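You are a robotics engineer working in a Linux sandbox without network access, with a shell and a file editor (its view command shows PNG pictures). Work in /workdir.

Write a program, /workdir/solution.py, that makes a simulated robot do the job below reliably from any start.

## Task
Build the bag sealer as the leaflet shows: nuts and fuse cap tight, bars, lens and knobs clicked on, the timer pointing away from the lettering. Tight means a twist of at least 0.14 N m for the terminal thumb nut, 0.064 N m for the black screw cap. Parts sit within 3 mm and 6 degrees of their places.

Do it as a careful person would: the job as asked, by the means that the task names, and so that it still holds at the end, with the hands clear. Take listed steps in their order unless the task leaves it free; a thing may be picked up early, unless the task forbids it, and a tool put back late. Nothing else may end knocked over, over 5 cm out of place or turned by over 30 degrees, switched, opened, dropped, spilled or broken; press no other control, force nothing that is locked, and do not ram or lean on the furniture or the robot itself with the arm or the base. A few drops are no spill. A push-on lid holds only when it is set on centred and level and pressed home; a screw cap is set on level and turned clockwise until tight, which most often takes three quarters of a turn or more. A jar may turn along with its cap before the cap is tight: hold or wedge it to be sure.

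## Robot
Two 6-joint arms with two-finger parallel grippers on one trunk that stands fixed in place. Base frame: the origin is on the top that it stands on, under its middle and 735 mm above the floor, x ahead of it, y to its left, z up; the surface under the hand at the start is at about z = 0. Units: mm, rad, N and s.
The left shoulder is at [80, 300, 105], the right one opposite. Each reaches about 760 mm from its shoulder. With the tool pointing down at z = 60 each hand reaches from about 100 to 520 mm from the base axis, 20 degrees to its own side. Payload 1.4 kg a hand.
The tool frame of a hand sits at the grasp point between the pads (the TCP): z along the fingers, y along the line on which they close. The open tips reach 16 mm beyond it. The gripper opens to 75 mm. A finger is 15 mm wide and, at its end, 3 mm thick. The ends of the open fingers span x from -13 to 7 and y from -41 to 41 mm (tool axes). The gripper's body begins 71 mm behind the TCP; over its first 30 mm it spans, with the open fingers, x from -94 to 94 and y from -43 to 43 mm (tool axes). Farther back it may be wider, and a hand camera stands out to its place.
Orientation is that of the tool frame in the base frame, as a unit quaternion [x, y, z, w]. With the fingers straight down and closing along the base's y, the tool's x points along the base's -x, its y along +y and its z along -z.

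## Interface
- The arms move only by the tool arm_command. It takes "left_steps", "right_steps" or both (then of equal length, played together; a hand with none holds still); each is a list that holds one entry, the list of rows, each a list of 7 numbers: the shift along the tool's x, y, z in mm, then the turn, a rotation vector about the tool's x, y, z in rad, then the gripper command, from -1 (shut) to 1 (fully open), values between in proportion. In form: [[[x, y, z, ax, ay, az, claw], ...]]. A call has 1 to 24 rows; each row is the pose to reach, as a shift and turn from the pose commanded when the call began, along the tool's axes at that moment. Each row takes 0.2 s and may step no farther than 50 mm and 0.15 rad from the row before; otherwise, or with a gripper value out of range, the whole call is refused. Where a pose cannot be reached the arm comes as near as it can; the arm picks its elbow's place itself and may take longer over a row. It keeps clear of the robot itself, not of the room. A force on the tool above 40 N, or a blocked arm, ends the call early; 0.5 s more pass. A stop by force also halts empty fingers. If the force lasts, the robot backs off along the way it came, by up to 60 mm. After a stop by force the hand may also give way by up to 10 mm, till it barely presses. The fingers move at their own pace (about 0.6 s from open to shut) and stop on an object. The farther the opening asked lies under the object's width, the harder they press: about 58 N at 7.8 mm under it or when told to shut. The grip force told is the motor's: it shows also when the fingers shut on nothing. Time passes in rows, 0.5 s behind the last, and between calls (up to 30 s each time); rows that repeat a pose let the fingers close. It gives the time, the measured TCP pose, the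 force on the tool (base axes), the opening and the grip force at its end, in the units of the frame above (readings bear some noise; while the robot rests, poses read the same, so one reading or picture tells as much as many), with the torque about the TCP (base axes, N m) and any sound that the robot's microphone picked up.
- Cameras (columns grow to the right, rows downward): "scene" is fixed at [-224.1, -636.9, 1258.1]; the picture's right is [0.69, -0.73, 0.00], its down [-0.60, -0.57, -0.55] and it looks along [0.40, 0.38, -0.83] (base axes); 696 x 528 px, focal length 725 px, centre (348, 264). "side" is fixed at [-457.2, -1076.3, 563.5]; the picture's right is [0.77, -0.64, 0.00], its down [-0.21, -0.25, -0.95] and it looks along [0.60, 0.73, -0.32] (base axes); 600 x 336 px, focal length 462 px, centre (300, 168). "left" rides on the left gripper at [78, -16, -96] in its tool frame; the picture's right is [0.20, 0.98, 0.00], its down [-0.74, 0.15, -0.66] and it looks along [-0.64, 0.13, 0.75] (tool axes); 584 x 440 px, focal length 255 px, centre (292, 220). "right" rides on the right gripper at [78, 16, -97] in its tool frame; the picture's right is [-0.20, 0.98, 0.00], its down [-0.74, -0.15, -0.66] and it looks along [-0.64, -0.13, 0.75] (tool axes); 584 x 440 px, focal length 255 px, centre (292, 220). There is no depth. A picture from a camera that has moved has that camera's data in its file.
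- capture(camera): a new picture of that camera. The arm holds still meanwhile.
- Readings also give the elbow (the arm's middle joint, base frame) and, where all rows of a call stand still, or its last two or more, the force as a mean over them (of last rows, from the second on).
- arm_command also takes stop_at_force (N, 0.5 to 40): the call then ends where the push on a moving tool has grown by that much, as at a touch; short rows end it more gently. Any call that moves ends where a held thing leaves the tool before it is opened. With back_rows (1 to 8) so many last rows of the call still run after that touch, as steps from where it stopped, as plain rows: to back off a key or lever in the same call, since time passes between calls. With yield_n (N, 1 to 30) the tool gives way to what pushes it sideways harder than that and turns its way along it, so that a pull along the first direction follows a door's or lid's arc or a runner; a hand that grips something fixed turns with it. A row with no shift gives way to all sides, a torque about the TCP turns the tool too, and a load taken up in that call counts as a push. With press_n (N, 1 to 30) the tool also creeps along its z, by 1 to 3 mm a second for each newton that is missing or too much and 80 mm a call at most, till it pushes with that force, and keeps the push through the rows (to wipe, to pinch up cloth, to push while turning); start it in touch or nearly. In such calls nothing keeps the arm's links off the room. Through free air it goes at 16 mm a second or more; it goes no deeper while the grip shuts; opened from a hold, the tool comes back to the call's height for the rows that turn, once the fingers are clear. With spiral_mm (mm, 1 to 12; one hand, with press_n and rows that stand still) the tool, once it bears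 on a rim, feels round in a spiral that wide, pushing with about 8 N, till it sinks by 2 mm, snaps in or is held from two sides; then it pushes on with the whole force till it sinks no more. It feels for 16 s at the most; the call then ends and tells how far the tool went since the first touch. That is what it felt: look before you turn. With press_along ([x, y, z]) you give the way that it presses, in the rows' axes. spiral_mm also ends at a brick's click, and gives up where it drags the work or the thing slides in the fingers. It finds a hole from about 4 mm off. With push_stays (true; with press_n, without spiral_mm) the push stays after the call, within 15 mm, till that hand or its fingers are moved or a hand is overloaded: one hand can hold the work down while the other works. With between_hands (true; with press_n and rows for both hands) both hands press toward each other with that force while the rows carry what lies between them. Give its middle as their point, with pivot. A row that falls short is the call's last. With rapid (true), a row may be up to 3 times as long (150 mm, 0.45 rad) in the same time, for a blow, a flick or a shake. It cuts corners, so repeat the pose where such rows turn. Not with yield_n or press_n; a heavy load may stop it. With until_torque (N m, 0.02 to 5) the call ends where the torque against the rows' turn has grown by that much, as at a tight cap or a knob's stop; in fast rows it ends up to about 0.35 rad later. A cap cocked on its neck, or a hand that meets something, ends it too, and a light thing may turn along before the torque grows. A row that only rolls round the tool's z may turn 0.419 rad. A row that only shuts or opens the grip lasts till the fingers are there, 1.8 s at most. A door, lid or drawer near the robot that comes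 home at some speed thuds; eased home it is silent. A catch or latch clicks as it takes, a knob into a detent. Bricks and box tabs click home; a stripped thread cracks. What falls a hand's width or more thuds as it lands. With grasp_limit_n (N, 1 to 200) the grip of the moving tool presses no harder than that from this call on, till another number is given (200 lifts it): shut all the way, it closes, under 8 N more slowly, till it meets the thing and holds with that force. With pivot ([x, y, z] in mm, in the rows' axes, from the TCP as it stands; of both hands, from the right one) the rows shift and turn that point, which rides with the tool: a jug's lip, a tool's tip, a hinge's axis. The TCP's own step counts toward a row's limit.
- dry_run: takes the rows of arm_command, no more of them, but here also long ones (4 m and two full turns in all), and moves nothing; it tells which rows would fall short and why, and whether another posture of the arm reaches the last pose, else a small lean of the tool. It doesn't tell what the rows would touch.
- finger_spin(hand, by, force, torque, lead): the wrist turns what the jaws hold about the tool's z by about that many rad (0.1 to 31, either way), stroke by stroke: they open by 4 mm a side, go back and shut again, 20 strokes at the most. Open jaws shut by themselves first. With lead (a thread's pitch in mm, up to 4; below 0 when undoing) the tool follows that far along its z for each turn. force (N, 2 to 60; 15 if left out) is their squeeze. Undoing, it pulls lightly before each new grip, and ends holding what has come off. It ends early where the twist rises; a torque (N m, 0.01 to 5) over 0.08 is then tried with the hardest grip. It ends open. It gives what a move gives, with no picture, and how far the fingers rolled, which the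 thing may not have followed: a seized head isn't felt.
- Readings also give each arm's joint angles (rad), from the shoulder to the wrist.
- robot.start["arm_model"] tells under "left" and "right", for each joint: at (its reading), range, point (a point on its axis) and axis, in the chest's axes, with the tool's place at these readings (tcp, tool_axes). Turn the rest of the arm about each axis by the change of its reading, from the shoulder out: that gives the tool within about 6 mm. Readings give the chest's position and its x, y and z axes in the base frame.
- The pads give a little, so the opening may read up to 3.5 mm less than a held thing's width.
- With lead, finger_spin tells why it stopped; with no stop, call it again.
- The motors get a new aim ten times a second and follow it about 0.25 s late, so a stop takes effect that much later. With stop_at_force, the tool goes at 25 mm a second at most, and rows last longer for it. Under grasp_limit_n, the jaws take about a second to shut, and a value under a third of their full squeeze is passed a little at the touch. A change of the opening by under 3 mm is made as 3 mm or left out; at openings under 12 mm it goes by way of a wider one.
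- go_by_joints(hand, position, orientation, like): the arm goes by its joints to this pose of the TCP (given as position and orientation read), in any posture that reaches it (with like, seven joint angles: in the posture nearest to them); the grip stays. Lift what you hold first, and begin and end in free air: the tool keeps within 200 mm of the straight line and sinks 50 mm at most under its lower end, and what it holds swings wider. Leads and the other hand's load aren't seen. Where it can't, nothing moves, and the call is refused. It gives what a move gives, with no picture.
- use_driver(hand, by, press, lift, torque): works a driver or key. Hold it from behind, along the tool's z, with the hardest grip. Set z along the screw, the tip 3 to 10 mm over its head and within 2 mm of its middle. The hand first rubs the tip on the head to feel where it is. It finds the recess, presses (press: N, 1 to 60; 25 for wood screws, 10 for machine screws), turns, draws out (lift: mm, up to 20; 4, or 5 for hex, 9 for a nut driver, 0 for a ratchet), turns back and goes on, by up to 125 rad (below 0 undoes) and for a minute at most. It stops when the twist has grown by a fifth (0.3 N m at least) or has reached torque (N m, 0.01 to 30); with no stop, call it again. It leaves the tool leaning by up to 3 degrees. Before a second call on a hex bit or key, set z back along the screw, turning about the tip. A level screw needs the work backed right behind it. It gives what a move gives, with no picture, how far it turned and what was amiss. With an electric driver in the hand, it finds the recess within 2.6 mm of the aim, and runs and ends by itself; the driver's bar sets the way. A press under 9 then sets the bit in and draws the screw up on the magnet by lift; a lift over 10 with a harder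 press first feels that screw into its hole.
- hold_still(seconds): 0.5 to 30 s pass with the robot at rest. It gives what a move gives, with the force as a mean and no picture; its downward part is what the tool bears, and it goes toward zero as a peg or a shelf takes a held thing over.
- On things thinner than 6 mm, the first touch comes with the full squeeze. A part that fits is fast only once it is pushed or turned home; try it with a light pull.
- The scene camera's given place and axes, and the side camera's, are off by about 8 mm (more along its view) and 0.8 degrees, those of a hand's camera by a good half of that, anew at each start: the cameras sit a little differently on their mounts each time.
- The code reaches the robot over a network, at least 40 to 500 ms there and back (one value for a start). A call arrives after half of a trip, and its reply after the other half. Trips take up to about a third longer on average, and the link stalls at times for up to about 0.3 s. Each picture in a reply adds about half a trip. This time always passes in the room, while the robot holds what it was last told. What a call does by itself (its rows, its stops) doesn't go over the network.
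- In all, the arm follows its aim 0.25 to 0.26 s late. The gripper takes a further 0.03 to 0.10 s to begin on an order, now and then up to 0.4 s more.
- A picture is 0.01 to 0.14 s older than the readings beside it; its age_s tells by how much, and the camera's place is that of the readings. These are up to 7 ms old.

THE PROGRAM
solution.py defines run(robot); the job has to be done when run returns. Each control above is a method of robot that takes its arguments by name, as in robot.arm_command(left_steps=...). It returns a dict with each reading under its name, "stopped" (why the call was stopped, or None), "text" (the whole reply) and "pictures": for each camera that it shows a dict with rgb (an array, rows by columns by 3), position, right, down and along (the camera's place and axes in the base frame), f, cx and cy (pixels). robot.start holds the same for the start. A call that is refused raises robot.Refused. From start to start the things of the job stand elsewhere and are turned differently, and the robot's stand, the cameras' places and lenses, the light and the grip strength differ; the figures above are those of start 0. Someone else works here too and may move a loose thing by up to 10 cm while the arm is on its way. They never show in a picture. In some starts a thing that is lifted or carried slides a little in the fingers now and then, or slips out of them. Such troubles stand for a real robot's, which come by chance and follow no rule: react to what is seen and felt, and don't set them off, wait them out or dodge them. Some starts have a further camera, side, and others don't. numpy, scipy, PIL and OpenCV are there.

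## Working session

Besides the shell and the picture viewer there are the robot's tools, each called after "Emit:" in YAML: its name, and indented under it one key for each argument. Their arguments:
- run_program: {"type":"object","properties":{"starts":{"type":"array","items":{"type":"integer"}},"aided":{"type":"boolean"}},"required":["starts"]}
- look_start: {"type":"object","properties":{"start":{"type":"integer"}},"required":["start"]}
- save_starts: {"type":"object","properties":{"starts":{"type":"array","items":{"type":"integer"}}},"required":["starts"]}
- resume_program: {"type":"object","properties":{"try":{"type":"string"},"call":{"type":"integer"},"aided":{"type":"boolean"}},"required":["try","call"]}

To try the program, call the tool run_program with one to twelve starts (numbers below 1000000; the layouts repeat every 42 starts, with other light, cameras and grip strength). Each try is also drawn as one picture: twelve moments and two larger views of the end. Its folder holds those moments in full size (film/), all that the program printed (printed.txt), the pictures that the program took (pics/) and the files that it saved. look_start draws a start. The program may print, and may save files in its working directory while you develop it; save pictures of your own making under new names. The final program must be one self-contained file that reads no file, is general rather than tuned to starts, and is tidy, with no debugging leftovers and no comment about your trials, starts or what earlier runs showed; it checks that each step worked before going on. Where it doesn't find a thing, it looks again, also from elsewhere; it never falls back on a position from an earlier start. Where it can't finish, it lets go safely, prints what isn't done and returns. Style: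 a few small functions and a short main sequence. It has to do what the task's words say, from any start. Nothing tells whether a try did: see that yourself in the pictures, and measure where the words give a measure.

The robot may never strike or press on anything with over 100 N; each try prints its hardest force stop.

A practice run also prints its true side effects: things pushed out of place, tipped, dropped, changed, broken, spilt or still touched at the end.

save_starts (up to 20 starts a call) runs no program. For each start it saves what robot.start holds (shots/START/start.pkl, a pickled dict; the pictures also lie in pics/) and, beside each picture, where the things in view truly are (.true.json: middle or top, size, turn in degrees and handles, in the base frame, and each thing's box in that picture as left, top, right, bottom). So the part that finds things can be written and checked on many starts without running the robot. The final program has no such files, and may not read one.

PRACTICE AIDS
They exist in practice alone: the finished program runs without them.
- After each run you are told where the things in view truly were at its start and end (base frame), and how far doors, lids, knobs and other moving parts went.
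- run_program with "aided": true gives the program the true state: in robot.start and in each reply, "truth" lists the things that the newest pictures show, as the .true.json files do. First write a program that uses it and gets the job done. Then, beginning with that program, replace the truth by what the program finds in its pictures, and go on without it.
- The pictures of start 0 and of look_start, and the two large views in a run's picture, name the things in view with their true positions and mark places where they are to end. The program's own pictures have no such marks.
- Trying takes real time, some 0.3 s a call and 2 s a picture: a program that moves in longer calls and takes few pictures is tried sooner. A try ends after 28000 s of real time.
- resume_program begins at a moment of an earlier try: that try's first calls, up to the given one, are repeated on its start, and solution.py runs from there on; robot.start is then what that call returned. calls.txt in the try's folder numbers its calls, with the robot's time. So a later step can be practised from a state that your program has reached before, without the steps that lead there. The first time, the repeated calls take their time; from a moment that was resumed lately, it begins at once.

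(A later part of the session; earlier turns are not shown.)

```bash
cd /workdir && cat src/a_geom.py src/b_kin.py src/c_see.py
```

```text
"""Builds the bag sealer with two soft arms, guided by the hand cameras."""
import contextlib
import copy
import functools
import itertools
from dataclasses import dataclass

import cv2
import numpy as np
from scipy.linalg import block_diag
from scipy.spatial import ConvexHull
from scipy.spatial.transform import Rotation

# ---------------------------------------------------------------- poses (4 x 4, mm)

X, Y, Z = np.eye(3)
rad = np.radians
norm = np.linalg.norm
inv = np.linalg.inv


def unit(v):
    return v / np.maximum(norm(v, axis=-1, keepdims=True), 1e-9)


def pose(shift=(0, 0, 0), turn=(0, 0, 0)):
    """A pose from a shift and a rotation vector, or many from many."""
    shift, turn = np.broadcast_arrays(shift, np.asarray(turn, float))
    T = np.zeros(shift.shape[:-1] + (4, 4))
    T[..., :3, :3] = Rotation.from_rotvec(turn.reshape(-1, 3).copy()).as_matrix().reshape(turn.shape + (3,))
    T[..., :3, 3], T[..., 3, 3] = shift, 1
    return T


def at(x=0.0, y=0.0, z=0.0):
    return pose(np.stack(np.broadcast_arrays(x, y, z), -1))


def turn(axis, degrees):
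    return pose(turn=np.multiply.outer(rad(degrees), axis))


def place(T, points):
    """Points moved by a pose, or by each of many poses."""
    shift = T[:3, 3] if T.ndim == 2 else T[..., None, :3, 3]
    return np.asarray(points, float) @ T[..., :3, :3].swapaxes(-1, -2) + shift


def twist(T):
    """Shift and rotation vector of a pose: the reverse of pose()."""
    return np.r_[T[:3, 3], Rotation.from_matrix(T[:3, :3]).as_rotvec()]


def moved(T, step):
    return T @ pose(step[..., :3], step[..., 3:])


def adjoint(T):
    """Takes a twist from the frame T to the frame that T is given in."""
    R = T[..., :3, :3]
    return np.block([[R, np.cross(T[..., :3, 3:], R, axis=-2)], [np.zeros_like(R), R]])


def doubt(mm, degrees, frame=np.eye(4)):
    """Covariance of a pose that may be shifted along and turned about the axes of a frame."""
    root = adjoint(frame) * np.r_[np.ones(3) * mm, np.ones(3) * rad(degrees)]
    return root @ root.T


def angle(u, v):
    return np.degrees(np.arccos(np.clip(unit(u) @ unit(v), -1, 1)))


# ---------------------------------------------------------------- shapes made of convex solids

class Solid:
    """The convex hull of some points, in one of the colours."""

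    def __init__(self, points, colour):
        self.points, self.colour = np.asarray(points, float), colour
        hull = ConvexHull(self.points)
        face, corner = np.nonzero(hull.neighbors > np.arange(len(hull.neighbors))[:, None])
        normals = np.stack([hull.equations[face, :3], hull.equations[hull.neighbors[face, corner], :3]], 1)
        ends = np.stack([hull.simplices[face, (corner + k) % 3] for k in (1, 2)], 1)
        bent = (normals[:, 0] * normals[:, 1]).sum(1) < 0.99999
        self.ends, self.normals = ends[bent], normals[bent]
        self.planes = np.unique(hull.equations.round(5), axis=0)
        a, b = self.points[self.ends.T]
        offsets = self.points - a[:, None]
        in_face = abs(self.normals @ offsets.swapaxes(1, 2)) < 0.01
        self.broad = (in_face & (norm(np.cross(offsets, unit(b - a)[:, None]), axis=2) > 9)[:, None]).any(2)


def box(xs, ys, zs, colour, fillet=0.0, frame=np.eye(4)):
    corners = np.array(list(itertools.product(xs, ys, zs)), float)
    if fillet:
        out = np.sign(corners - corners.mean(0))
        ball = unit(np.array([d for d in itertools.product((0, 1), repeat=3) if any(d)], float))
        corners = (corners[:, None] + fillet * out[:, None] * (ball - 1)).reshape(-1, 3)
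    return Solid(place(frame, corners), colour)


def lathe(profile, colour, frame=np.eye(4), sides=20):
    """A solid of revolution about the frame's z, from (radius, z) pairs."""
    a = np.arange(sides) * 2 * np.pi / sides
    grow = 1 + (np.pi / sides) ** 2 / 3
    rings = [np.c_[grow * r * np.cos(a), grow * r * np.sin(a), np.full(sides, z)] for r, z in profile]
    return Solid(place(frame, np.vstack(rings)), colour)


def rod(radius, z0, z1, colour, frame=np.eye(4)):
    return lathe([(radius, z0), (radius, z1)], colour, frame, 12 if radius < 4 else 20)


class Shape:
    """A rigid thing made of solids, in its own frame."""

    def __init__(self, solids):
        self.solids = solids
        self.points = np.vstack([s.points for s in solids])
        first = np.cumsum([0] + [len(s.points) for s in solids])
        self.ends = np.vstack([s.ends + k for s, k in zip(solids, first)])
        self.normals = np.vstack([s.normals for s in solids])
        self.broad = np.vstack([s.broad for s in solids])
        self.owner = np.concatenate([np.full(len(s.ends), k) for k, s in enumerate(solids)])
        self.colours = np.array([s.colour for s in solids])
        self.crease = (self.normals[:, 0] * self.normals[:, 1]).sum(1) < 0.6
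        self.lo = np.array([s.points.min(0) for s in solids])
        self.hi = np.array([s.points.max(0) for s in solids])

    def cast(self, eye, targets):
        """Where the rays from eye first hit (1 is at the target), and which solid."""
        rays = targets - eye
        first, hit = np.full(len(rays), np.inf), np.full(len(rays), -1)
        slope = 1 / np.where(np.abs(rays) < 1e-9, 1e-9, rays)
        a, b = (self.lo - eye)[:, None] * slope, (self.hi - eye)[:, None] * slope
        near = np.minimum(a, b).max(2) <= np.maximum(a, b).min(2)
        for k in np.flatnonzero(near.any(1)):
            planes, i = self.solids[k].planes, np.flatnonzero(near[k])
            rate = rays[i] @ planes[:, :3].T
            t = -(planes[:, :3] @ eye + planes[:, 3]) / np.where(np.abs(rate) < 1e-9, 1e-9, rate)
            enter = np.where(rate < -1e-9, t, -np.inf).max(1)
            good = (enter <= np.where(rate >= -1e-9, t, np.inf).min(1)) & (enter > 0) & (enter < first[i])
            first[i[good]], hit[i[good]] = enter[good], k
        return first, hit

    def sample(self, spacing):
        """Points along the edges."""
        a, b = self.points[self.ends.T]
        counts = np.ceil(norm(b - a, axis=1) / spacing).astype(int) + 1
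        points = np.vstack([np.linspace(p, q, n) for p, q, n in zip(a, b, counts)])
        return points[np.unique(np.round(points * 2 / spacing), axis=0, return_index=True)[1]]


# ---------------------------------------------------------------- kinematics

JOINTS = [0, 1, 3, 4, 5, 6]
DOWN = turn(Y, 180)


class Chain:
    """One arm: a swivel, three parallel joints and a wrist of two crossing axes."""

    def __init__(self, model, chest):
        self.zero = np.array(model["at"])[JOINTS]
        self.limits = np.array(model["range"])[JOINTS]
        self.axes = unit(np.array(model["axis"])[JOINTS])
        self.points = np.array(model["point"])[JOINTS] + chest
        self.tool = pose(np.add(model["tcp"], chest), Rotation.from_matrix(np.transpose(model["tool_axes"])).as_rotvec())
        square = np.r_[0, self.zero[1:4], np.pi / 2, 0]
        self.tool, self.axes, self.points = self.links(square)
        self.zero = square
        along = np.linalg.lstsq(np.c_[self.axes[4], -self.axes[5]], self.points[5] - self.points[4], rcond=None)[0]
        self.wrist = self.points[4] + along[0] * self.axes[4]

    def links(self, q):
        """The tool's pose, and each joint's axis and a point on it."""
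        T, axes, points = np.broadcast_to(np.eye(4), q.shape[:-1] + (4, 4)), [], []
        for axis, point, change in zip(self.axes, self.points, (q - self.zero).T):
            axes.append(T[..., :3, :3] @ axis)
            points.append(T[..., :3, :3] @ point + T[..., :3, 3])
            T = T @ pose(point, np.multiply.outer(change, axis)) @ pose(-point)
        return T @ self.tool, np.stack(axes, -2), np.stack(points, -2)

    def jacobian(self, q):
        """Twist of the tool, in its own axes, for each joint."""
        T, axes, points = self.links(q)
        R = T[..., :3, :3]
        return np.concatenate([np.cross(axes, T[..., None, :3, 3] - points) @ R, axes @ R], -1).swapaxes(-1, -2)

    def forward(self, q):
        return self.links(q)[0]

    def solve(self, poses):
        """Joint angles for many poses, and how far each is inside the joints' ranges."""
        M = np.reshape(poses, (-1, 4, 4)) @ inv(self.tool)
        wrist = M[:, :3, :3] @ self.wrist + M[:, :3, 3]
        out = wrist - self.points[0]
        swivel = np.arctan2(out[:, 1], out[:, 0])
        R = (pose(turn=np.outer(-swivel, Z)) @ M)[:, :3, :3]
        basis = Rotation.from_matrix(np.c_[self.axes[4], self.axes[1], np.cross(self.axes[4], self.axes[1])])
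        pitch, lean, roll = (basis.inv() * Rotation.from_matrix(R) * basis).as_euler("YXZ").T
        flat = lambda v: v[..., 0] - 1j * v[..., 2]
        shoulder, elbow, hand = flat(self.points[1:4] - self.points[0])
        reach = np.hypot(out[:, 0], out[:, 1]) - 1j * out[:, 2] - shoulder
        reach -= (flat(self.wrist - self.points[0]) - hand) * np.exp(1j * pitch)
        upper, fore = elbow - shoulder, hand - elbow
        cosine = (abs(reach) ** 2 - abs(upper) ** 2 - abs(fore) ** 2) / (2 * abs(upper * fore))
        bend = np.arccos(np.clip(cosine, -1, 1)) - np.angle(fore / upper)
        lift = np.angle(reach / (upper + fore * np.exp(1j * bend)))
        roll *= np.sign(basis.apply(Z) @ self.axes[5])
        q = self.zero + np.c_[swivel * self.axes[0, 2], lift, bend, pitch - lift - bend, lean, roll]
        room = np.minimum(q - self.limits[:, 0], self.limits[:, 1] - q).min(1)
        return q, np.minimum(room, 3 * (1 - abs(cosine)))


# ---------------------------------------------------------------- colours

TABLE = np.array([130.0, 106.0, 80.0])
# darkest tone, lightest tone and tolerance, under a light that shows the table top as TABLE
TONES = np.array([
    [50, 40, 28, 200, 168, 130, 7],
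    [22, 40, 42, 100, 172, 184, 9],
    [8, 8, 8, 80, 78, 76, 7],
    [25, 24, 22, 255, 252, 248, 16],
    [26, 17, 3, 245, 190, 65, 13],
    [65, 61, 55, 265, 255, 238, 8],
    [22, 28, 38, 100, 122, 150, 7],
    [65, 66, 65, 215, 220, 220, 7],
    [27, 18, 8, 210, 150, 88, 7],
    [60, 33, 15, 255, 172, 102, 12],
    [28, 13, 1, 240, 138, 28, 12],
    [22, 3, 2, 215, 62, 52, 12],
    [55, 50, 42, 245, 230, 204, 7]], np.float32)
WOOD, TEAL, BLACK, STEEL, BRASS, WHITE, BLUE, GREY, TAN, COPPER, ORANGE, RED, CREAM = range(len(TONES))


def mismatch(rgb, colour):
    """How far pixels are from a colour, in units of its tolerance."""
    tone = TONES[colour]
    span, rest = tone[..., 3:6] - tone[..., :3], rgb - tone[..., :3]
    share = np.clip((rest * span).sum(-1) / (span * span).sum(-1), 0, 1)
    return norm(rest - share[..., None] * span, axis=-1) / tone[..., 6] * 160 / (rgb.max(-1) + 40)


def likeness(rgb, colour):
    return 1 / (1 + (mismatch(rgb, colour) / 1.6) ** 4)


def table_tone(rgb):
    """The colour of the wood in a picture, if it shows enough of it."""
    pixels = rgb[::4, ::4].reshape(-1, 3).astype(float)
    red, green, blue = np.log(pixels + 12).T
    wood = (abs(red - green - 0.24) < 0.14) & (abs(blue - green + 0.32) < 0.18)
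    return [np.median(pixels[wood], 0)] if wood.mean() > 0.1 else []


# ---------------------------------------------------------------- fitting shapes to pictures

class View:
    """A picture, the pose of its camera, and the things that stand before the lens."""

    def __init__(self, picture, gain, T, near=()):
        self.rgb = cv2.GaussianBlur(picture["rgb"].astype(np.float32), (0, 0), 0.6) * gain.astype(np.float32)
        self.f, self.centre = picture["f"], np.array([picture["cx"], picture["cy"]]) - 0.5
        self.size = np.array(self.rgb.shape[1::-1]) * [1, 0.76]
        self.T, self.near = T, list(near)

    def pixels(self, points):
        """The pixels of points in the base frame, and whether the picture takes them in."""
        C = place(inv(self.T), points)
        uv = self.f * C[..., :2] / np.maximum(C[..., 2:], 5.0) + self.centre
        return uv, (C[..., 2] > 20) & (uv > 3).all(-1) & (uv < self.size - 4).all(-1)

    def colours(self, uv):
        uv = uv.astype(np.float32)
        return cv2.remap(self.rgb, uv[..., 0], uv[..., 1], cv2.INTER_LINEAR, borderMode=cv2.BORDER_REPLICATE)

    def cast(self, things, points):
        """What the camera sees toward each point: how many mm beyond it, and in which colour."""
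        eye = self.T[:3, 3]
        first, colour = np.full(len(points), np.inf), np.full(len(points), WOOD)
        for shape, T in things + [(shape, self.T @ U) for shape, U in self.near]:
            share, solid = shape.cast(place(inv(T), eye), place(inv(T), points))
            colour = np.where(share < first, shape.colours[solid], colour)
            first = np.minimum(first, share)
        return (first - 1) * norm(points - eye, axis=1), colour


def outline(view, shape, T, count):
    """Points on the edges that face the camera, but for those of broad faces seen at a graze, which act as mirrors."""
    eye = inv(T)[:3] @ view.T[:, 3]
    a, b = shape.points[shape.ends.T]
    facing = ((eye - a)[:, None] * shape.normals).sum(2) > 0
    edge = np.flatnonzero((facing[:, 0] != facing[:, 1]) | (facing.all(1) & shape.crease))
    a, b = a[edge], b[edge]
    sight = (a + b) / 2 - eye
    length = view.f * norm(np.cross(b - a, sight), axis=1) / (sight * sight).sum(1)
    total = np.cumsum(length)
    spacing = max(1.5, total[-1] / count)
    marks = np.arange(spacing / 2, total[-1], spacing)
    k = np.searchsorted(total, marks)
    edge, points = edge[k], a[k] + (b - a)[k] * ((total[k] - marks) / length[k])[:, None]
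    slant = (unit(eye - points)[:, None] * shape.normals[edge]).sum(2)
    shown = view.pixels(place(T, points))[1] & ~(shape.broad[edge] & (slant > 0) & (slant < 0.2)).any(1)
    return edge[shown], place(T, points[shown])


class Edges:
    """The visible edge points of a shape, and where across each the picture shows an edge of that kind."""

    def __init__(self, view, shape, T, others, reach, count):
        edge, points = outline(view, shape, T, count)
        sight = points - view.T[:3, 3]
        along = np.diff(shape.points[shape.ends[edge]], axis=1)[:, 0] @ T[:3, :3].T
        out = unit(np.cross(along, sight))
        out *= np.where((out * (shape.normals[edge].sum(1) @ T[:3, :3].T)).sum(1) < 0, -1, 1)[:, None]
        pixel = sight @ view.T[:3, 2:3] / view.f
        things = [(shape, T), *others]
        clear = view.cast(things, points)[0] > -0.7
        beyond, behind = view.cast(things, points + 1.5 * pixel * out)
        keep = clear & (beyond > -8)
        self.edge, self.points, pixel, out = edge[keep], points[keep], pixel[keep], out[keep]
        self.offset = self.weight = np.zeros((0, 1))
        across = out @ view.T[:3, :2]
        self.slope = out / pixel / norm(across, axis=1, keepdims=True)
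        if len(out):
            self.search(view, unit(across), shape.colours[shape.owner[self.edge]], behind[keep], reach)

    def search(self, view, across, inside, outside, reach):
        steps = np.arange(-reach - 2, reach + 2.1, 0.5)
        line = view.pixels(self.points)[0][:, None] + steps[:, None] * across[:, None]
        aside = (across[:, ::-1] * [1, -1])[:, None]
        rgb = sum(view.colours(line + k * aside) for k in (-0.8, 0, 0.8)) / 3
        change = norm(rgb[:, 2:] - rgb[:, :-2], axis=2)[:, 2:-2]
        before, here, after = change[:, :-2], change[:, 1:-1], change[:, 2:]
        offset = steps[4:-4] + 0.25 * (before - after) / np.minimum(before - 2 * here + after, -1e-6)
        strength = np.clip(here / (rgb[:, 4:-4].mean(2) + 25) / 0.12, 0, 1) ** 1.5 * ((here >= before) & (here > after))
        mirror = (inside == STEEL) & (outside != STEEL)
        wrong = mismatch(rgb, np.where(mirror, outside, inside)[:, None])
        inner, outer = wrong[:, :-8], wrong[:, 8:]
        inner, outer = np.where(mirror[:, None], (outer, inner), (inner, outer))
        border = np.clip(1.6 * (outer - inner) / (outer + 1), 0, 1)
        crease = 0.5 / (1 + (np.maximum(inner, outer) / 2.5) ** 4)
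        weight = strength * np.where((inside == outside)[:, None], crease, np.maximum(border, 0.2 * crease))
        best = np.argsort(-weight + 1e-3 * abs(steps[4:-4]), axis=1)[:, :8]
        self.offset, self.weight = np.take_along_axis(offset, best, 1), np.take_along_axis(weight, best, 1)

    def pull(self, shift, blur):
        """Where each point should lie, given its present shift in pixels, and how sure that is."""
        weight = self.weight * np.exp(-0.5 * (np.clip((self.offset - shift[:, None]) / blur, -9, 9)) ** 2)
        total = weight.sum(1)
        return (weight * self.offset).sum(1) / (total + 1e-12), total / (total + 0.2)


@dataclass
class Sight:
    """A shape in a picture. H tells how the numbers sought move it; it may also be off by slack."""
    view: View
    shape: Shape
    T: np.ndarray
    others: list
    H: np.ndarray
    slack: np.ndarray


@dataclass
class Fit:
    """The step found and the share of edge points that bear it out: for all sights together, and for each."""
    step: np.ndarray
    support: float
    steps: np.ndarray = None
    supports: list = None
    T: np.ndarray = None


def align(sights, cov, count=500, blur=20.0, mean=None):
    """The step of the numbers sought that lays the shapes' edges on those of the pictures, from coarse to fine."""
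    mean = np.zeros(len(cov)) if mean is None else mean
    steps, eye = np.zeros((len(sights), 6)), np.eye(6)
    blur = np.clip(max(image_doubt(s.shape, s.T, s.H @ cov @ s.H.T + s.slack, s.view) for s in sights), 1.0, blur)
    while True:
        poses = [moved(s.T, step) for s, step in zip(sights, steps)]
        edges = [Edges(s.view, s.shape, T, s.others, int(2.5 * blur) + 1, count) for s, T in zip(sights, poses)]
        slopes = [np.c_[e.slope @ s.T[:3, :3], np.cross(e.points - T[:3, 3], e.slope) @ s.T[:3, :3]]
                  for s, e, T in zip(sights, edges, poses)]
        start, last = steps.copy(), blur < 1.5
        for blur in np.geomspace(blur, max(0.8, blur / 2.5), 7):
            terms, sure = [], []
            for s, e, J, step, base in zip(sights, edges, slopes, steps, start):
                target, weight = e.pull(J @ (step - base), blur)
                sure.append(weight)
                weighted = J.T * weight / max(1.0, blur) ** 2
                terms.append(np.linalg.solve(eye + weighted @ J @ s.slack, weighted @ np.c_[J, target + J @ base]))
            common = np.linalg.solve(np.eye(len(cov)) + cov @ sum(s.H.T @ t[:, :6] @ s.H for s, t in zip(sights, terms)),
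                                     mean + cov @ sum(s.H.T @ t[:, 6] for s, t in zip(sights, terms)))
            steps = np.array([s.H @ common + s.slack @ (t[:, 6] - t[:, :6] @ s.H @ common) for s, t in zip(sights, terms)])
        if last:
            support = lambda weights: weights.sum() / (len(weights) + 5)
            return Fit(common, support(np.concatenate(sure)), steps, [support(weights) for weights in sure])


def fit(shape, T, cov, views, others=(), slack=(0, 0), count=500):
    """The pose near T at which the pictures show a shape; each camera may be off by slack (mm, degrees)."""
    found = align([Sight(view, shape, T, others, np.eye(6), doubt(*slack, inv(T) @ view.T)) for view in views], cov, count)
    found.T = moved(T, found.step)
    return found


def image_doubt(shape, T, cov, view):
    """By about how many pixels a pose's doubt moves the shape in a picture."""
    points = shape.points[view.pixels(place(T, shape.points))[1]][::7]
    if not len(points):
        return 0.0
    values, vectors = np.linalg.eigh(cov)
    roots = (vectors * np.sqrt(np.abs(values))).T
    here = view.pixels(place(T, points))[0]
    shifts = np.array([view.pixels(place(moved(T, root), points))[0] - here for root in roots])
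    return np.sqrt(np.median((shifts ** 2).sum((0, 2))) / 2)
```

```bash
cd /workdir && cat src/d_models.py src/e_cal.py src/f_arm.py
```

```text
# ---------------------------------------------------------------- the gripper and the things of the job

def fingers(gap, grow=0.0):
    """Two wedges, from sections: z, back x, offset of the pad, thickness."""
    sections = [(15.8 + grow, -4.5, 0, 2.6), (10.5, -9.7, 0, 3.9), (-8.5, -25.4, 0.65, 5.9), (-53, -68, 4.9, 20.1), (-61.5, -76, 5.15, 20.2)]
    shape = Shape([Solid([(x, side * (gap / 2 + y), z) for z, back, pad, thick in sections[k:k + 2]
                          for x, y in ((6 + grow, pad - grow), (6 + grow, pad + thick + grow),
                                       (back - grow, 0.77 * pad - grow), (back - grow, pad + 0.7 * thick + grow))], BLACK)
                   for side in (-1, 1) for k in range(4)])
    z = shape.points[shape.ends, 2]
    shape.crease &= (abs(z[:, 0] - z[:, 1]) > 1) | (z.max(1) < -61)
    return shape


DECK = 62.0
SEAL, HINGE = at(68, 12, DECK), at(-150, 12, DECK + 30)
SPRING_PEG, HOLDER, LAMP, DIAL = at(-48, 12, DECK), at(-40, -37, DECK), at(12, -40, DECK), at(-98, -33, DECK)
SOCKET = at(-65, -80)


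def body_shape():
    """The sealer's body: x runs from the hinge to the seal, and the lettering faces -y."""
    solids = [box((-175, 175), (-54.85, 54.85), (3.1, DECK), TEAL, 4.1),
              lathe([(4.7, 0), (4.7, 14.2), (3.6, 17.7)], STEEL, SPRING_PEG),
              rod(10.9, 0, 5.2, BLACK, HOLDER), rod(7, 5.2, 19.2, BLACK, HOLDER),
              lathe([(4.4, 0), (4.4, 6), (3, 8.8)], CREAM, LAMP),
              rod(6, 0, 1.8, STEEL, DIAL), lathe([(2.85, 1.8), (2.85, 10.2), (2, 12.6)], STEEL, DIAL, 12)]
    for k in range(8):
        half = 1.0 if k else 1.6
        solids.append(box((16.1, 20.8), (-half, half), (0, 0.3), WHITE, frame=DIAL @ turn(Z, 90 - k * 270 / 7)))
    cheek = [(13.7 * np.cos(a), 13.7 * np.sin(a)) for a in np.linspace(0, np.pi, 11)] + [(-13.7, -30), (13.7, -30)]
    saddle = [(0, -30), (0, -17.1), (9.8, -7.1), (16.9, -7.1), (16.9, -30)]
    for half in (np.eye(4), turn(Z, 180)):
        seal, hinge = SEAL @ half, HINGE @ half
        solids += [box((-50, 50), (16.1, 26.5), (0, 1.4), STEEL, frame=seal),
                   box((65.55, 68.45), (-10.3, 10.3), (0, 6.4), STEEL, frame=seal),
                   rod(6.9, 0, 15.7, BRASS, seal @ at(82)), rod(2.3, 15.7, 32.2, BRASS, seal @ at(82)),
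                   Solid(place(hinge, [(x, y, z) for x, z in cheek for y in (13.75, 19.55)]), TEAL),
                   Solid(place(hinge, [(x, y, z) for x, z in saddle for y in (-13.6, 13.6)]), TEAL)]
        for side in (-1, 1):
            solids += [box((55.8, 65.55), (7.75 * side, 10.3 * side), (0, 6.4), STEEL, frame=seal),
                       lathe([(2.05, 1.4), (2.05, 9.3), (1.2, 11.2)], STEEL, seal @ at(36 * side, 18.8), 12)]
    return Shape(solids)


def tray_outline(colour):
    """Only the outline of a tray, since its rim shows several lines close together."""
    shape = Shape([box((-105, 105), (-120, 120), (0, 10.3), colour, 1.2)])
    shape.crease[:] = False
    return shape


def tray_shape(colour):
    solids = [box((-104, 104), (-119, 119), (1, 6), colour)]
    for k in (-1, 1):
        solids += [box((-105, 105), (116 * k, 120 * k), (0, 10.3), colour), box((101 * k, 105 * k), (-120, 120), (0, 10.3), colour)]
    if colour == BLUE:
        solids += [box((x - 3, x + 3), (17, 47), (6, 15), BLUE) for x in (-50, 50)]
        solids += [rod(radius, 6, top, BLUE, at(x, -75)) for x, radius, top in ((-60, 1.7, 11), (0, 1.7, 11), (60, 4, 18))]
    else:
        solids += [box((50, 70), (y - 2, y + 2), (6, 15), GREY) for y in (-9, 16)] + [rod(8, 6, 14, GREY, SOCKET)]
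    return Shape(solids)


def hole(radius, z, colour, frame=np.eye(4)):
    """The mouth of a hole, as a flat spot on a face."""
    return lathe([(radius, z - 0.15), (radius, z + 0.15)], colour, frame, 14)


LEAFLET = Shape([box((0, 1.5), (-212, 212), (1, 300), WHITE, frame=turn(Y, 27.5))])
REST = Shape([box((15, 215), (-25, 25), (-26, -7), TAN)])
SIDES, ACROSS = (-1, 1), turn(X, 90)
SHAPES = {name: Shape(solids) for name, solids in {
    "insulator": [box((-64.9, 64.9), (-6.9, 6.9), (0.2, 15.9), WHITE)],
    "strip": [box((-75, 75), (-3.05, 3.05), (0.5, 1.1), STEEL), *(rod(7.7, 0.2, 3.6, COPPER, at(82 * k)) for k in SIDES),
              *(hole(3.65, 3.6, STEEL, at(82 * k)) for k in SIDES)],
    "nut": [rod(6, 0, 4.5, BRASS), rod(10.35, 4.5, 14, BRASS), hole(3.5, 14, BRASS)],
    "cover": [box((-54.1, 54.1), (-9.55, 9.55), (0.7, 19.6), TAN),
              *(box((-54.1, 54.1), (9.55 * k, 15.2 * k), (0.3, 0.9), TAN) for k in SIDES)],
    "bar": [box((-50, 50), (-7.8, 7.8), (0, 8), STEEL), box((-12.7, 12.7), (-4.7, 4.7), (6.5, 30), BLACK, 1.5),
            *(hole(3, 8, STEEL, at(36 * k)) for k in SIDES)],
    "spring": [rod(8.4, 0.5, 40.5, STEEL)],
    "fuse": [rod(2.9, 0, 6, STEEL), rod(2.85, 6, 26, CREAM), rod(2.9, 26, 32, STEEL)],
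    "timer": [lathe([(13.95, 0), (13.95, 16.3), (13.3, 18)], CREAM), box((-0.95, 0.95), (2, 12), (17, 18.1), BLACK), hole(4, 0, CREAM)],
    "lens": [lathe([(7.75, 0), (7.75, 10), (7.3, 12.5), (5.4, 15), (2, 16.4)], ORANGE), hole(5, 0, ORANGE)],
    "cap": [lathe([(11.55, 0.1), (11.55, 26.2), (10.75, 29.8)], BLACK)],
    "lever": [box((5, 289.8), (-12.7, 12.7), (-5.9, 10.5), TEAL, 1.2), rod(12.1, -12.6, 12.6, TEAL, ACROSS),
              box((-39, -9), (-12.65, 12.65), (-2.2, 16.5), STEEL, 1.2),
              lathe([(4.8, 10.5), (4.8, 19.6), (4, 22.5)], STEEL, at(262), 12)],
    "pin": [rod(8.7, 0, 17.9, RED), lathe([(2.7, 0), (2.7, -43.5), (1.4, -45.9)], STEEL, sides=12)],
    "knob": [rod(9, 0, 17, BLACK), lathe([(14, 17), (19.45, 21.3), (19.45, 29.8), (17.05, 34)], BLACK)]}.items()}


# ---------------------------------------------------------------- calibration of the arms on the things that stand still

FLAW_MEAN = np.r_[np.zeros(6), 0.006, 0.005, 0.014, 0, 0, -1, 0, -0.013, 0, np.zeros(6)]
FLAW_SIZE = np.r_[0.02, 0.01, 0.01, 0.035, 0.03, 0.04, [0.008] * 3, 5, 2.5, 1.2, 0.006, 0.006, 0.004, [0.7] * 3, [0.004] * 3]
PLAY = np.array([3.4, 1.2, 1.0, 1.2, 1.5, 2.3]) / 1000


def flaw_slopes(chain, q):
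    """How joint offsets, sag and a displaced base or hand put the tool off its reading."""
    T, axes, points = chain.links(q)
    J = chain.jacobian(q)
    lever = (np.cross(Z, T[..., None, :3, 3] - points) * axes).sum(-1)[..., None, :] / 300
    return np.concatenate([J, (J * lever)[..., 1:4], adjoint(inv(T) @ at(*chain.points[0, :2])), 0 * J + np.eye(6)], -1)


# ---------------------------------------------------------------- one arm

# by how many mrad each motor trails: on its own, and more for each 300 mm at which its joint bears the wrist
FRICTION = np.array([[7.5, -3.85, 2, 8.4, 13, 13], [0, 21.1, 15.2, 34, 0, 0]])
SAG = np.array([[0, 1, -2.5, 0, 0, 0], [0, -3.5, 0, 0, 0, 0]])
STIFFNESS = np.array([80, 80, 80, 10, 10, 10]) * 1000
UP = np.array([0, -1.0, 0, 0, 0, 0])


class Trouble(Exception):
    """A step did not work."""


class Arm:
    """An arm and its camera. Poses are true ones, except for read and aim, which are those of the motors."""

    def __init__(self, robot, side):
        self.robot, self.side, self.flaws = robot, side, FLAW_MEAN
        self.chain = Chain(robot.start["arm_model"][side], np.array(robot.start["chest position"]))
        self.claw, self.extra, self.sounds = 1.0, np.zeros((2, 2, 6)), ""
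        self.note(robot.start)
        self.aim = self.read
        self.given = self.mount = inv(self.read) @ camera_pose(robot.start["pictures"][side])
        self.gain, self.offset = np.ones(3), np.zeros(6)
        self.load = self.grip = self.source = self.hold = self.taken = None

    def note(self, reply):
        side = self.side
        self.q = np.array(reply[side + "_joint angles"])[JOINTS]
        self.read = pose(reply[side + "_position"], Rotation.from_quat(reply[side + "_orientation"]).as_rotvec())
        self.gap, self.reply = reply[side + "_finger_gap"], reply
        self.sounds += str(reply.get("heard", ""))
        heard(self)

    def flaw(self, q):
        return flaw_slopes(self.chain, q) @ self.flaws + self.offset

    @property
    def lag(self):
        return np.linalg.lstsq(self.chain.jacobian(self.q), twist(inv(self.read) @ self.aim), rcond=None)[0]

    @property
    def geared(self):
        """The reading, less the play of the gears toward the side that each motor pulls to."""
        return moved(self.read, -self.chain.jacobian(self.q) @ (PLAY * np.tanh(self.lag / 0.004)))

    @property
    def tool(self):
        return moved(self.geared, self.flaw(self.q))

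    @property
    def held(self):
        return self.tool @ self.hold

    @property
    def holds(self):
        return abs(self.gap - self.grip.width + 1) < 2.8

    def solve(self, poses):
        """The joint readings that truly bring the tool to these poses, and the room that the joints have left."""
        q, room = self.chain.solve(poses)
        for _ in range(2):
            q, room = self.chain.solve(poses @ inv(moved(np.eye(4), self.flaw(q))))
        return q, room

    def joints(self, tool):
        return self.solve(tool)[0][0]

    def forward(self, q):
        return moved(self.chain.forward(q), self.flaw(q))

    def lead(self, q, way):
        """How far ahead the motors must aim for the joints to move this way against their friction."""
        _, axes, points = self.chain.links(q)
        lever = abs((np.cross(Z, points[..., 4:5, :] - points) * axes).sum(-1)) / 300
        return (way * np.maximum(FRICTION[0] + FRICTION[1] * lever, 7.5) + abs(way) * (SAG[0] + SAG[1] * lever)) / 1000

    def send(self, aims, **options):
        """Plays the aims as rows."""
        for first in range(0, len(aims), 24):
            rows = [[*map(float, twist(inv(self.aim) @ aim)), self.claw] for aim in aims[first:first + 24]]
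            self.note(self.robot.arm_command(**{self.side + "_steps": [rows]}, **options))
            self.aim = aims[first:first + 24][-1]
            if self.reply["stopped"] or "out of reach" in self.reply["text"]:
                self.aim, why = self.read, self.reply["stopped"] or "out of reach"
                self.anchor()
                raise Trouble(f"the {self.side} arm was stopped: {why}")

    def play(self, path, **options):
        """Aims at these joint angles in turn, with rows put in between where a step is too long for one."""
        rows = [self.chain.solve(self.aim)[0][0]]
        for goal in path:
            step = twist(inv(self.chain.forward(rows[-1])) @ self.chain.forward(goal))
            rows += list(np.linspace(rows[-1], goal, int(max(norm(step[:3]) / 40, norm(step[3:]) / 0.145)) + 2)[1:])
        self.send(self.chain.forward(np.array(rows[1:])), **options)

    def follow(self, path, pace=30.0):
        """Goes through the joint angles of a path, easing in and out, at pace mm a row at most."""
        for goal in path:
            start = self.chain.solve(self.aim)[0][0]
            between = self.chain.forward(np.linspace(start, goal, 21))
            steps = np.array([twist(inv(a) @ b) for a, b in zip(between, between[1:])])
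            rows = int(25 * max(norm(steps[:, :3], axis=1).max() / pace, norm(steps[:, 3:], axis=1).max() / 0.14)) + 1
            share = np.arange(1, rows + 1) / rows
            share -= 0.22 * np.sin(2 * np.pi * share) / (2 * np.pi)
            self.play(start + np.outer(share, goal - start))

    def trace(self, path):
        """Runs through joint angles that lie close together, leading each joint past its friction."""
        self.play(path + self.lead(path, np.tanh(np.gradient(path, axis=0) / 0.003)))

    def open(self, gap):
        self.claw = min(1.0, 2 * gap / 75 - 1)
        self.send([self.aim])

    def shut(self, force):
        self.claw = -1.0
        self.send([self.aim], grasp_limit_n=force)

    def raised(self, tool, height):
        """The joint angles that lift a pose: straight up where the arm can, else by the shoulder."""
        q, room = self.solve(np.array([at(0, 0, height) @ tool, tool]))
        return q[0] if room[0] > 0.06 else self.swung(tool, height)

    def swung(self, tool, height):
        return self.joints(tool) + UP * height / norm(tool[:2, 3] - self.chain.points[0, :2])

    def creep(self, goal, pace=5.0):
        """Goes a short way to these joint angles, leading each joint past its friction."""
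        change = goal - self.chain.solve(self.geared)[0][0]
        change *= abs(change) > 0.002
        rows = int(max(norm(self.chain.jacobian(self.q)[:3] @ change) / pace, abs(change).max() / 0.05)) + 1
        start = self.chain.solve(self.read)[0][0]
        ramp = start + np.outer(np.r_[1:rows + 1, rows] / rows, change)
        self.play(np.vstack([ramp + self.lead(ramp, np.sign(change)), start + change]))
        crept(self,start,change)

    def strain(self, force, torque=(0, 0, 0)):
        """How far beyond their places the motors must aim for the fingertips to exert a force and a torque."""
        force, torque = np.array([force, torque]) @ self.tool[:3, :3]
        return self.chain.jacobian(self.q).T @ np.r_[force, torque + np.cross(8 * Z, force)] / STIFFNESS

    def bear(self, strains):
        self.play(self.chain.solve(self.read)[0] + strains)

    def anchor(self):
        """Makes sure that the motors aim where they are thought to, which a stop or a press leaves in doubt."""
        with contextlib.suppress(self.robot.Refused):
            self.note(self.robot.go_by_joints(hand=self.side, position=self.aim[:3, 3].tolist(),
                                              orientation=Rotation.from_matrix(self.aim[:3, :3]).as_quat().tolist()))

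    def settle(self, goal, points, tolerance, frame=np.eye(4)):
        """Brings points that ride with the tool to where they are at the goal: roughly, then with the wrist across the frame's z."""
        self.extra[0] = 0
        for _ in range(10):
            tool, J = self.tool, self.chain.jacobian(self.q)
            miss, error = (place(goal, points) - place(tool, points)) @ frame[:3, :3], twist(inv(tool) @ goal)
            across = norm(miss[:, :2], axis=1).max()
            if across > 3.5 or abs(miss[:, 2]).max() > 2.2 or norm(error[3:]) > 0.035:
                change = np.linalg.lstsq(J, error, rcond=None)[0]
                self.nudge(change * (abs(change) > 0.003))
            elif across > tolerance:
                moves = (J[:3, 3:].T[:, None] + np.cross(J[3:, 3:].T[:, None], points)) @ tool[:3, :3].T @ frame[:3, :2]
                change = np.linalg.lstsq(np.vstack([moves.reshape(3, -1).T, np.diag([10, 10, 20])]),
                                         np.r_[miss[:, :2].ravel(), 0, 0, 0], rcond=None)[0]
                self.nudge(np.r_[0, 0, 0, change * (abs(change) > 0.0008)])
            else:
                break
        log('    settled',_,'%.1f'%across,miss[:,2],'extra',(self.extra*1000).reshape(4,6).round().astype(int).tolist() if _>7 else '')

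    def nudge(self, change):
        """Turns the joints a little: by leading them past their friction, or for the least steps by a short kick."""
        J, before, way, lag = self.chain.jacobian(self.q), self.geared, np.sign(change), self.lag
        small = abs(change) < 0.006
        kind = small.astype(int), (change > 0).astype(int), range(6)
        lead = self.lead(self.q, way) * (1 + small) + way * self.extra[kind]
        rest = np.where((change == 0) & (abs(lag) < 0.005), lag, change)
        self.bear(np.array([rest + lead + 1.5 * small * change, *[rest + ~small * lead] * 2, rest, rest]))
        short = way * (change - np.linalg.lstsq(J, twist(inv(before) @ self.geared), rcond=None)[0])
        self.extra[kind] += np.clip(np.where(small, 1.2, 0.5) * short, -0.004, 0.004)

    def look(self):
        picture = self.robot.capture(camera=self.side)["pictures"][self.side]
        view = View(picture, self.gain, self.tool @ self.mount, [(fingers(self.gap, 0.7), inv(self.mount))])
        view.arm, view.read, view.slopes = self, self.geared, flaw_slopes(self.chain, self.q)
        return view


def camera_pose(picture):
    axes = np.transpose([picture[name] for name in ("right", "down", "along")])
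    return pose(picture["position"], Rotation.from_matrix(axes).as_rotvec())
```

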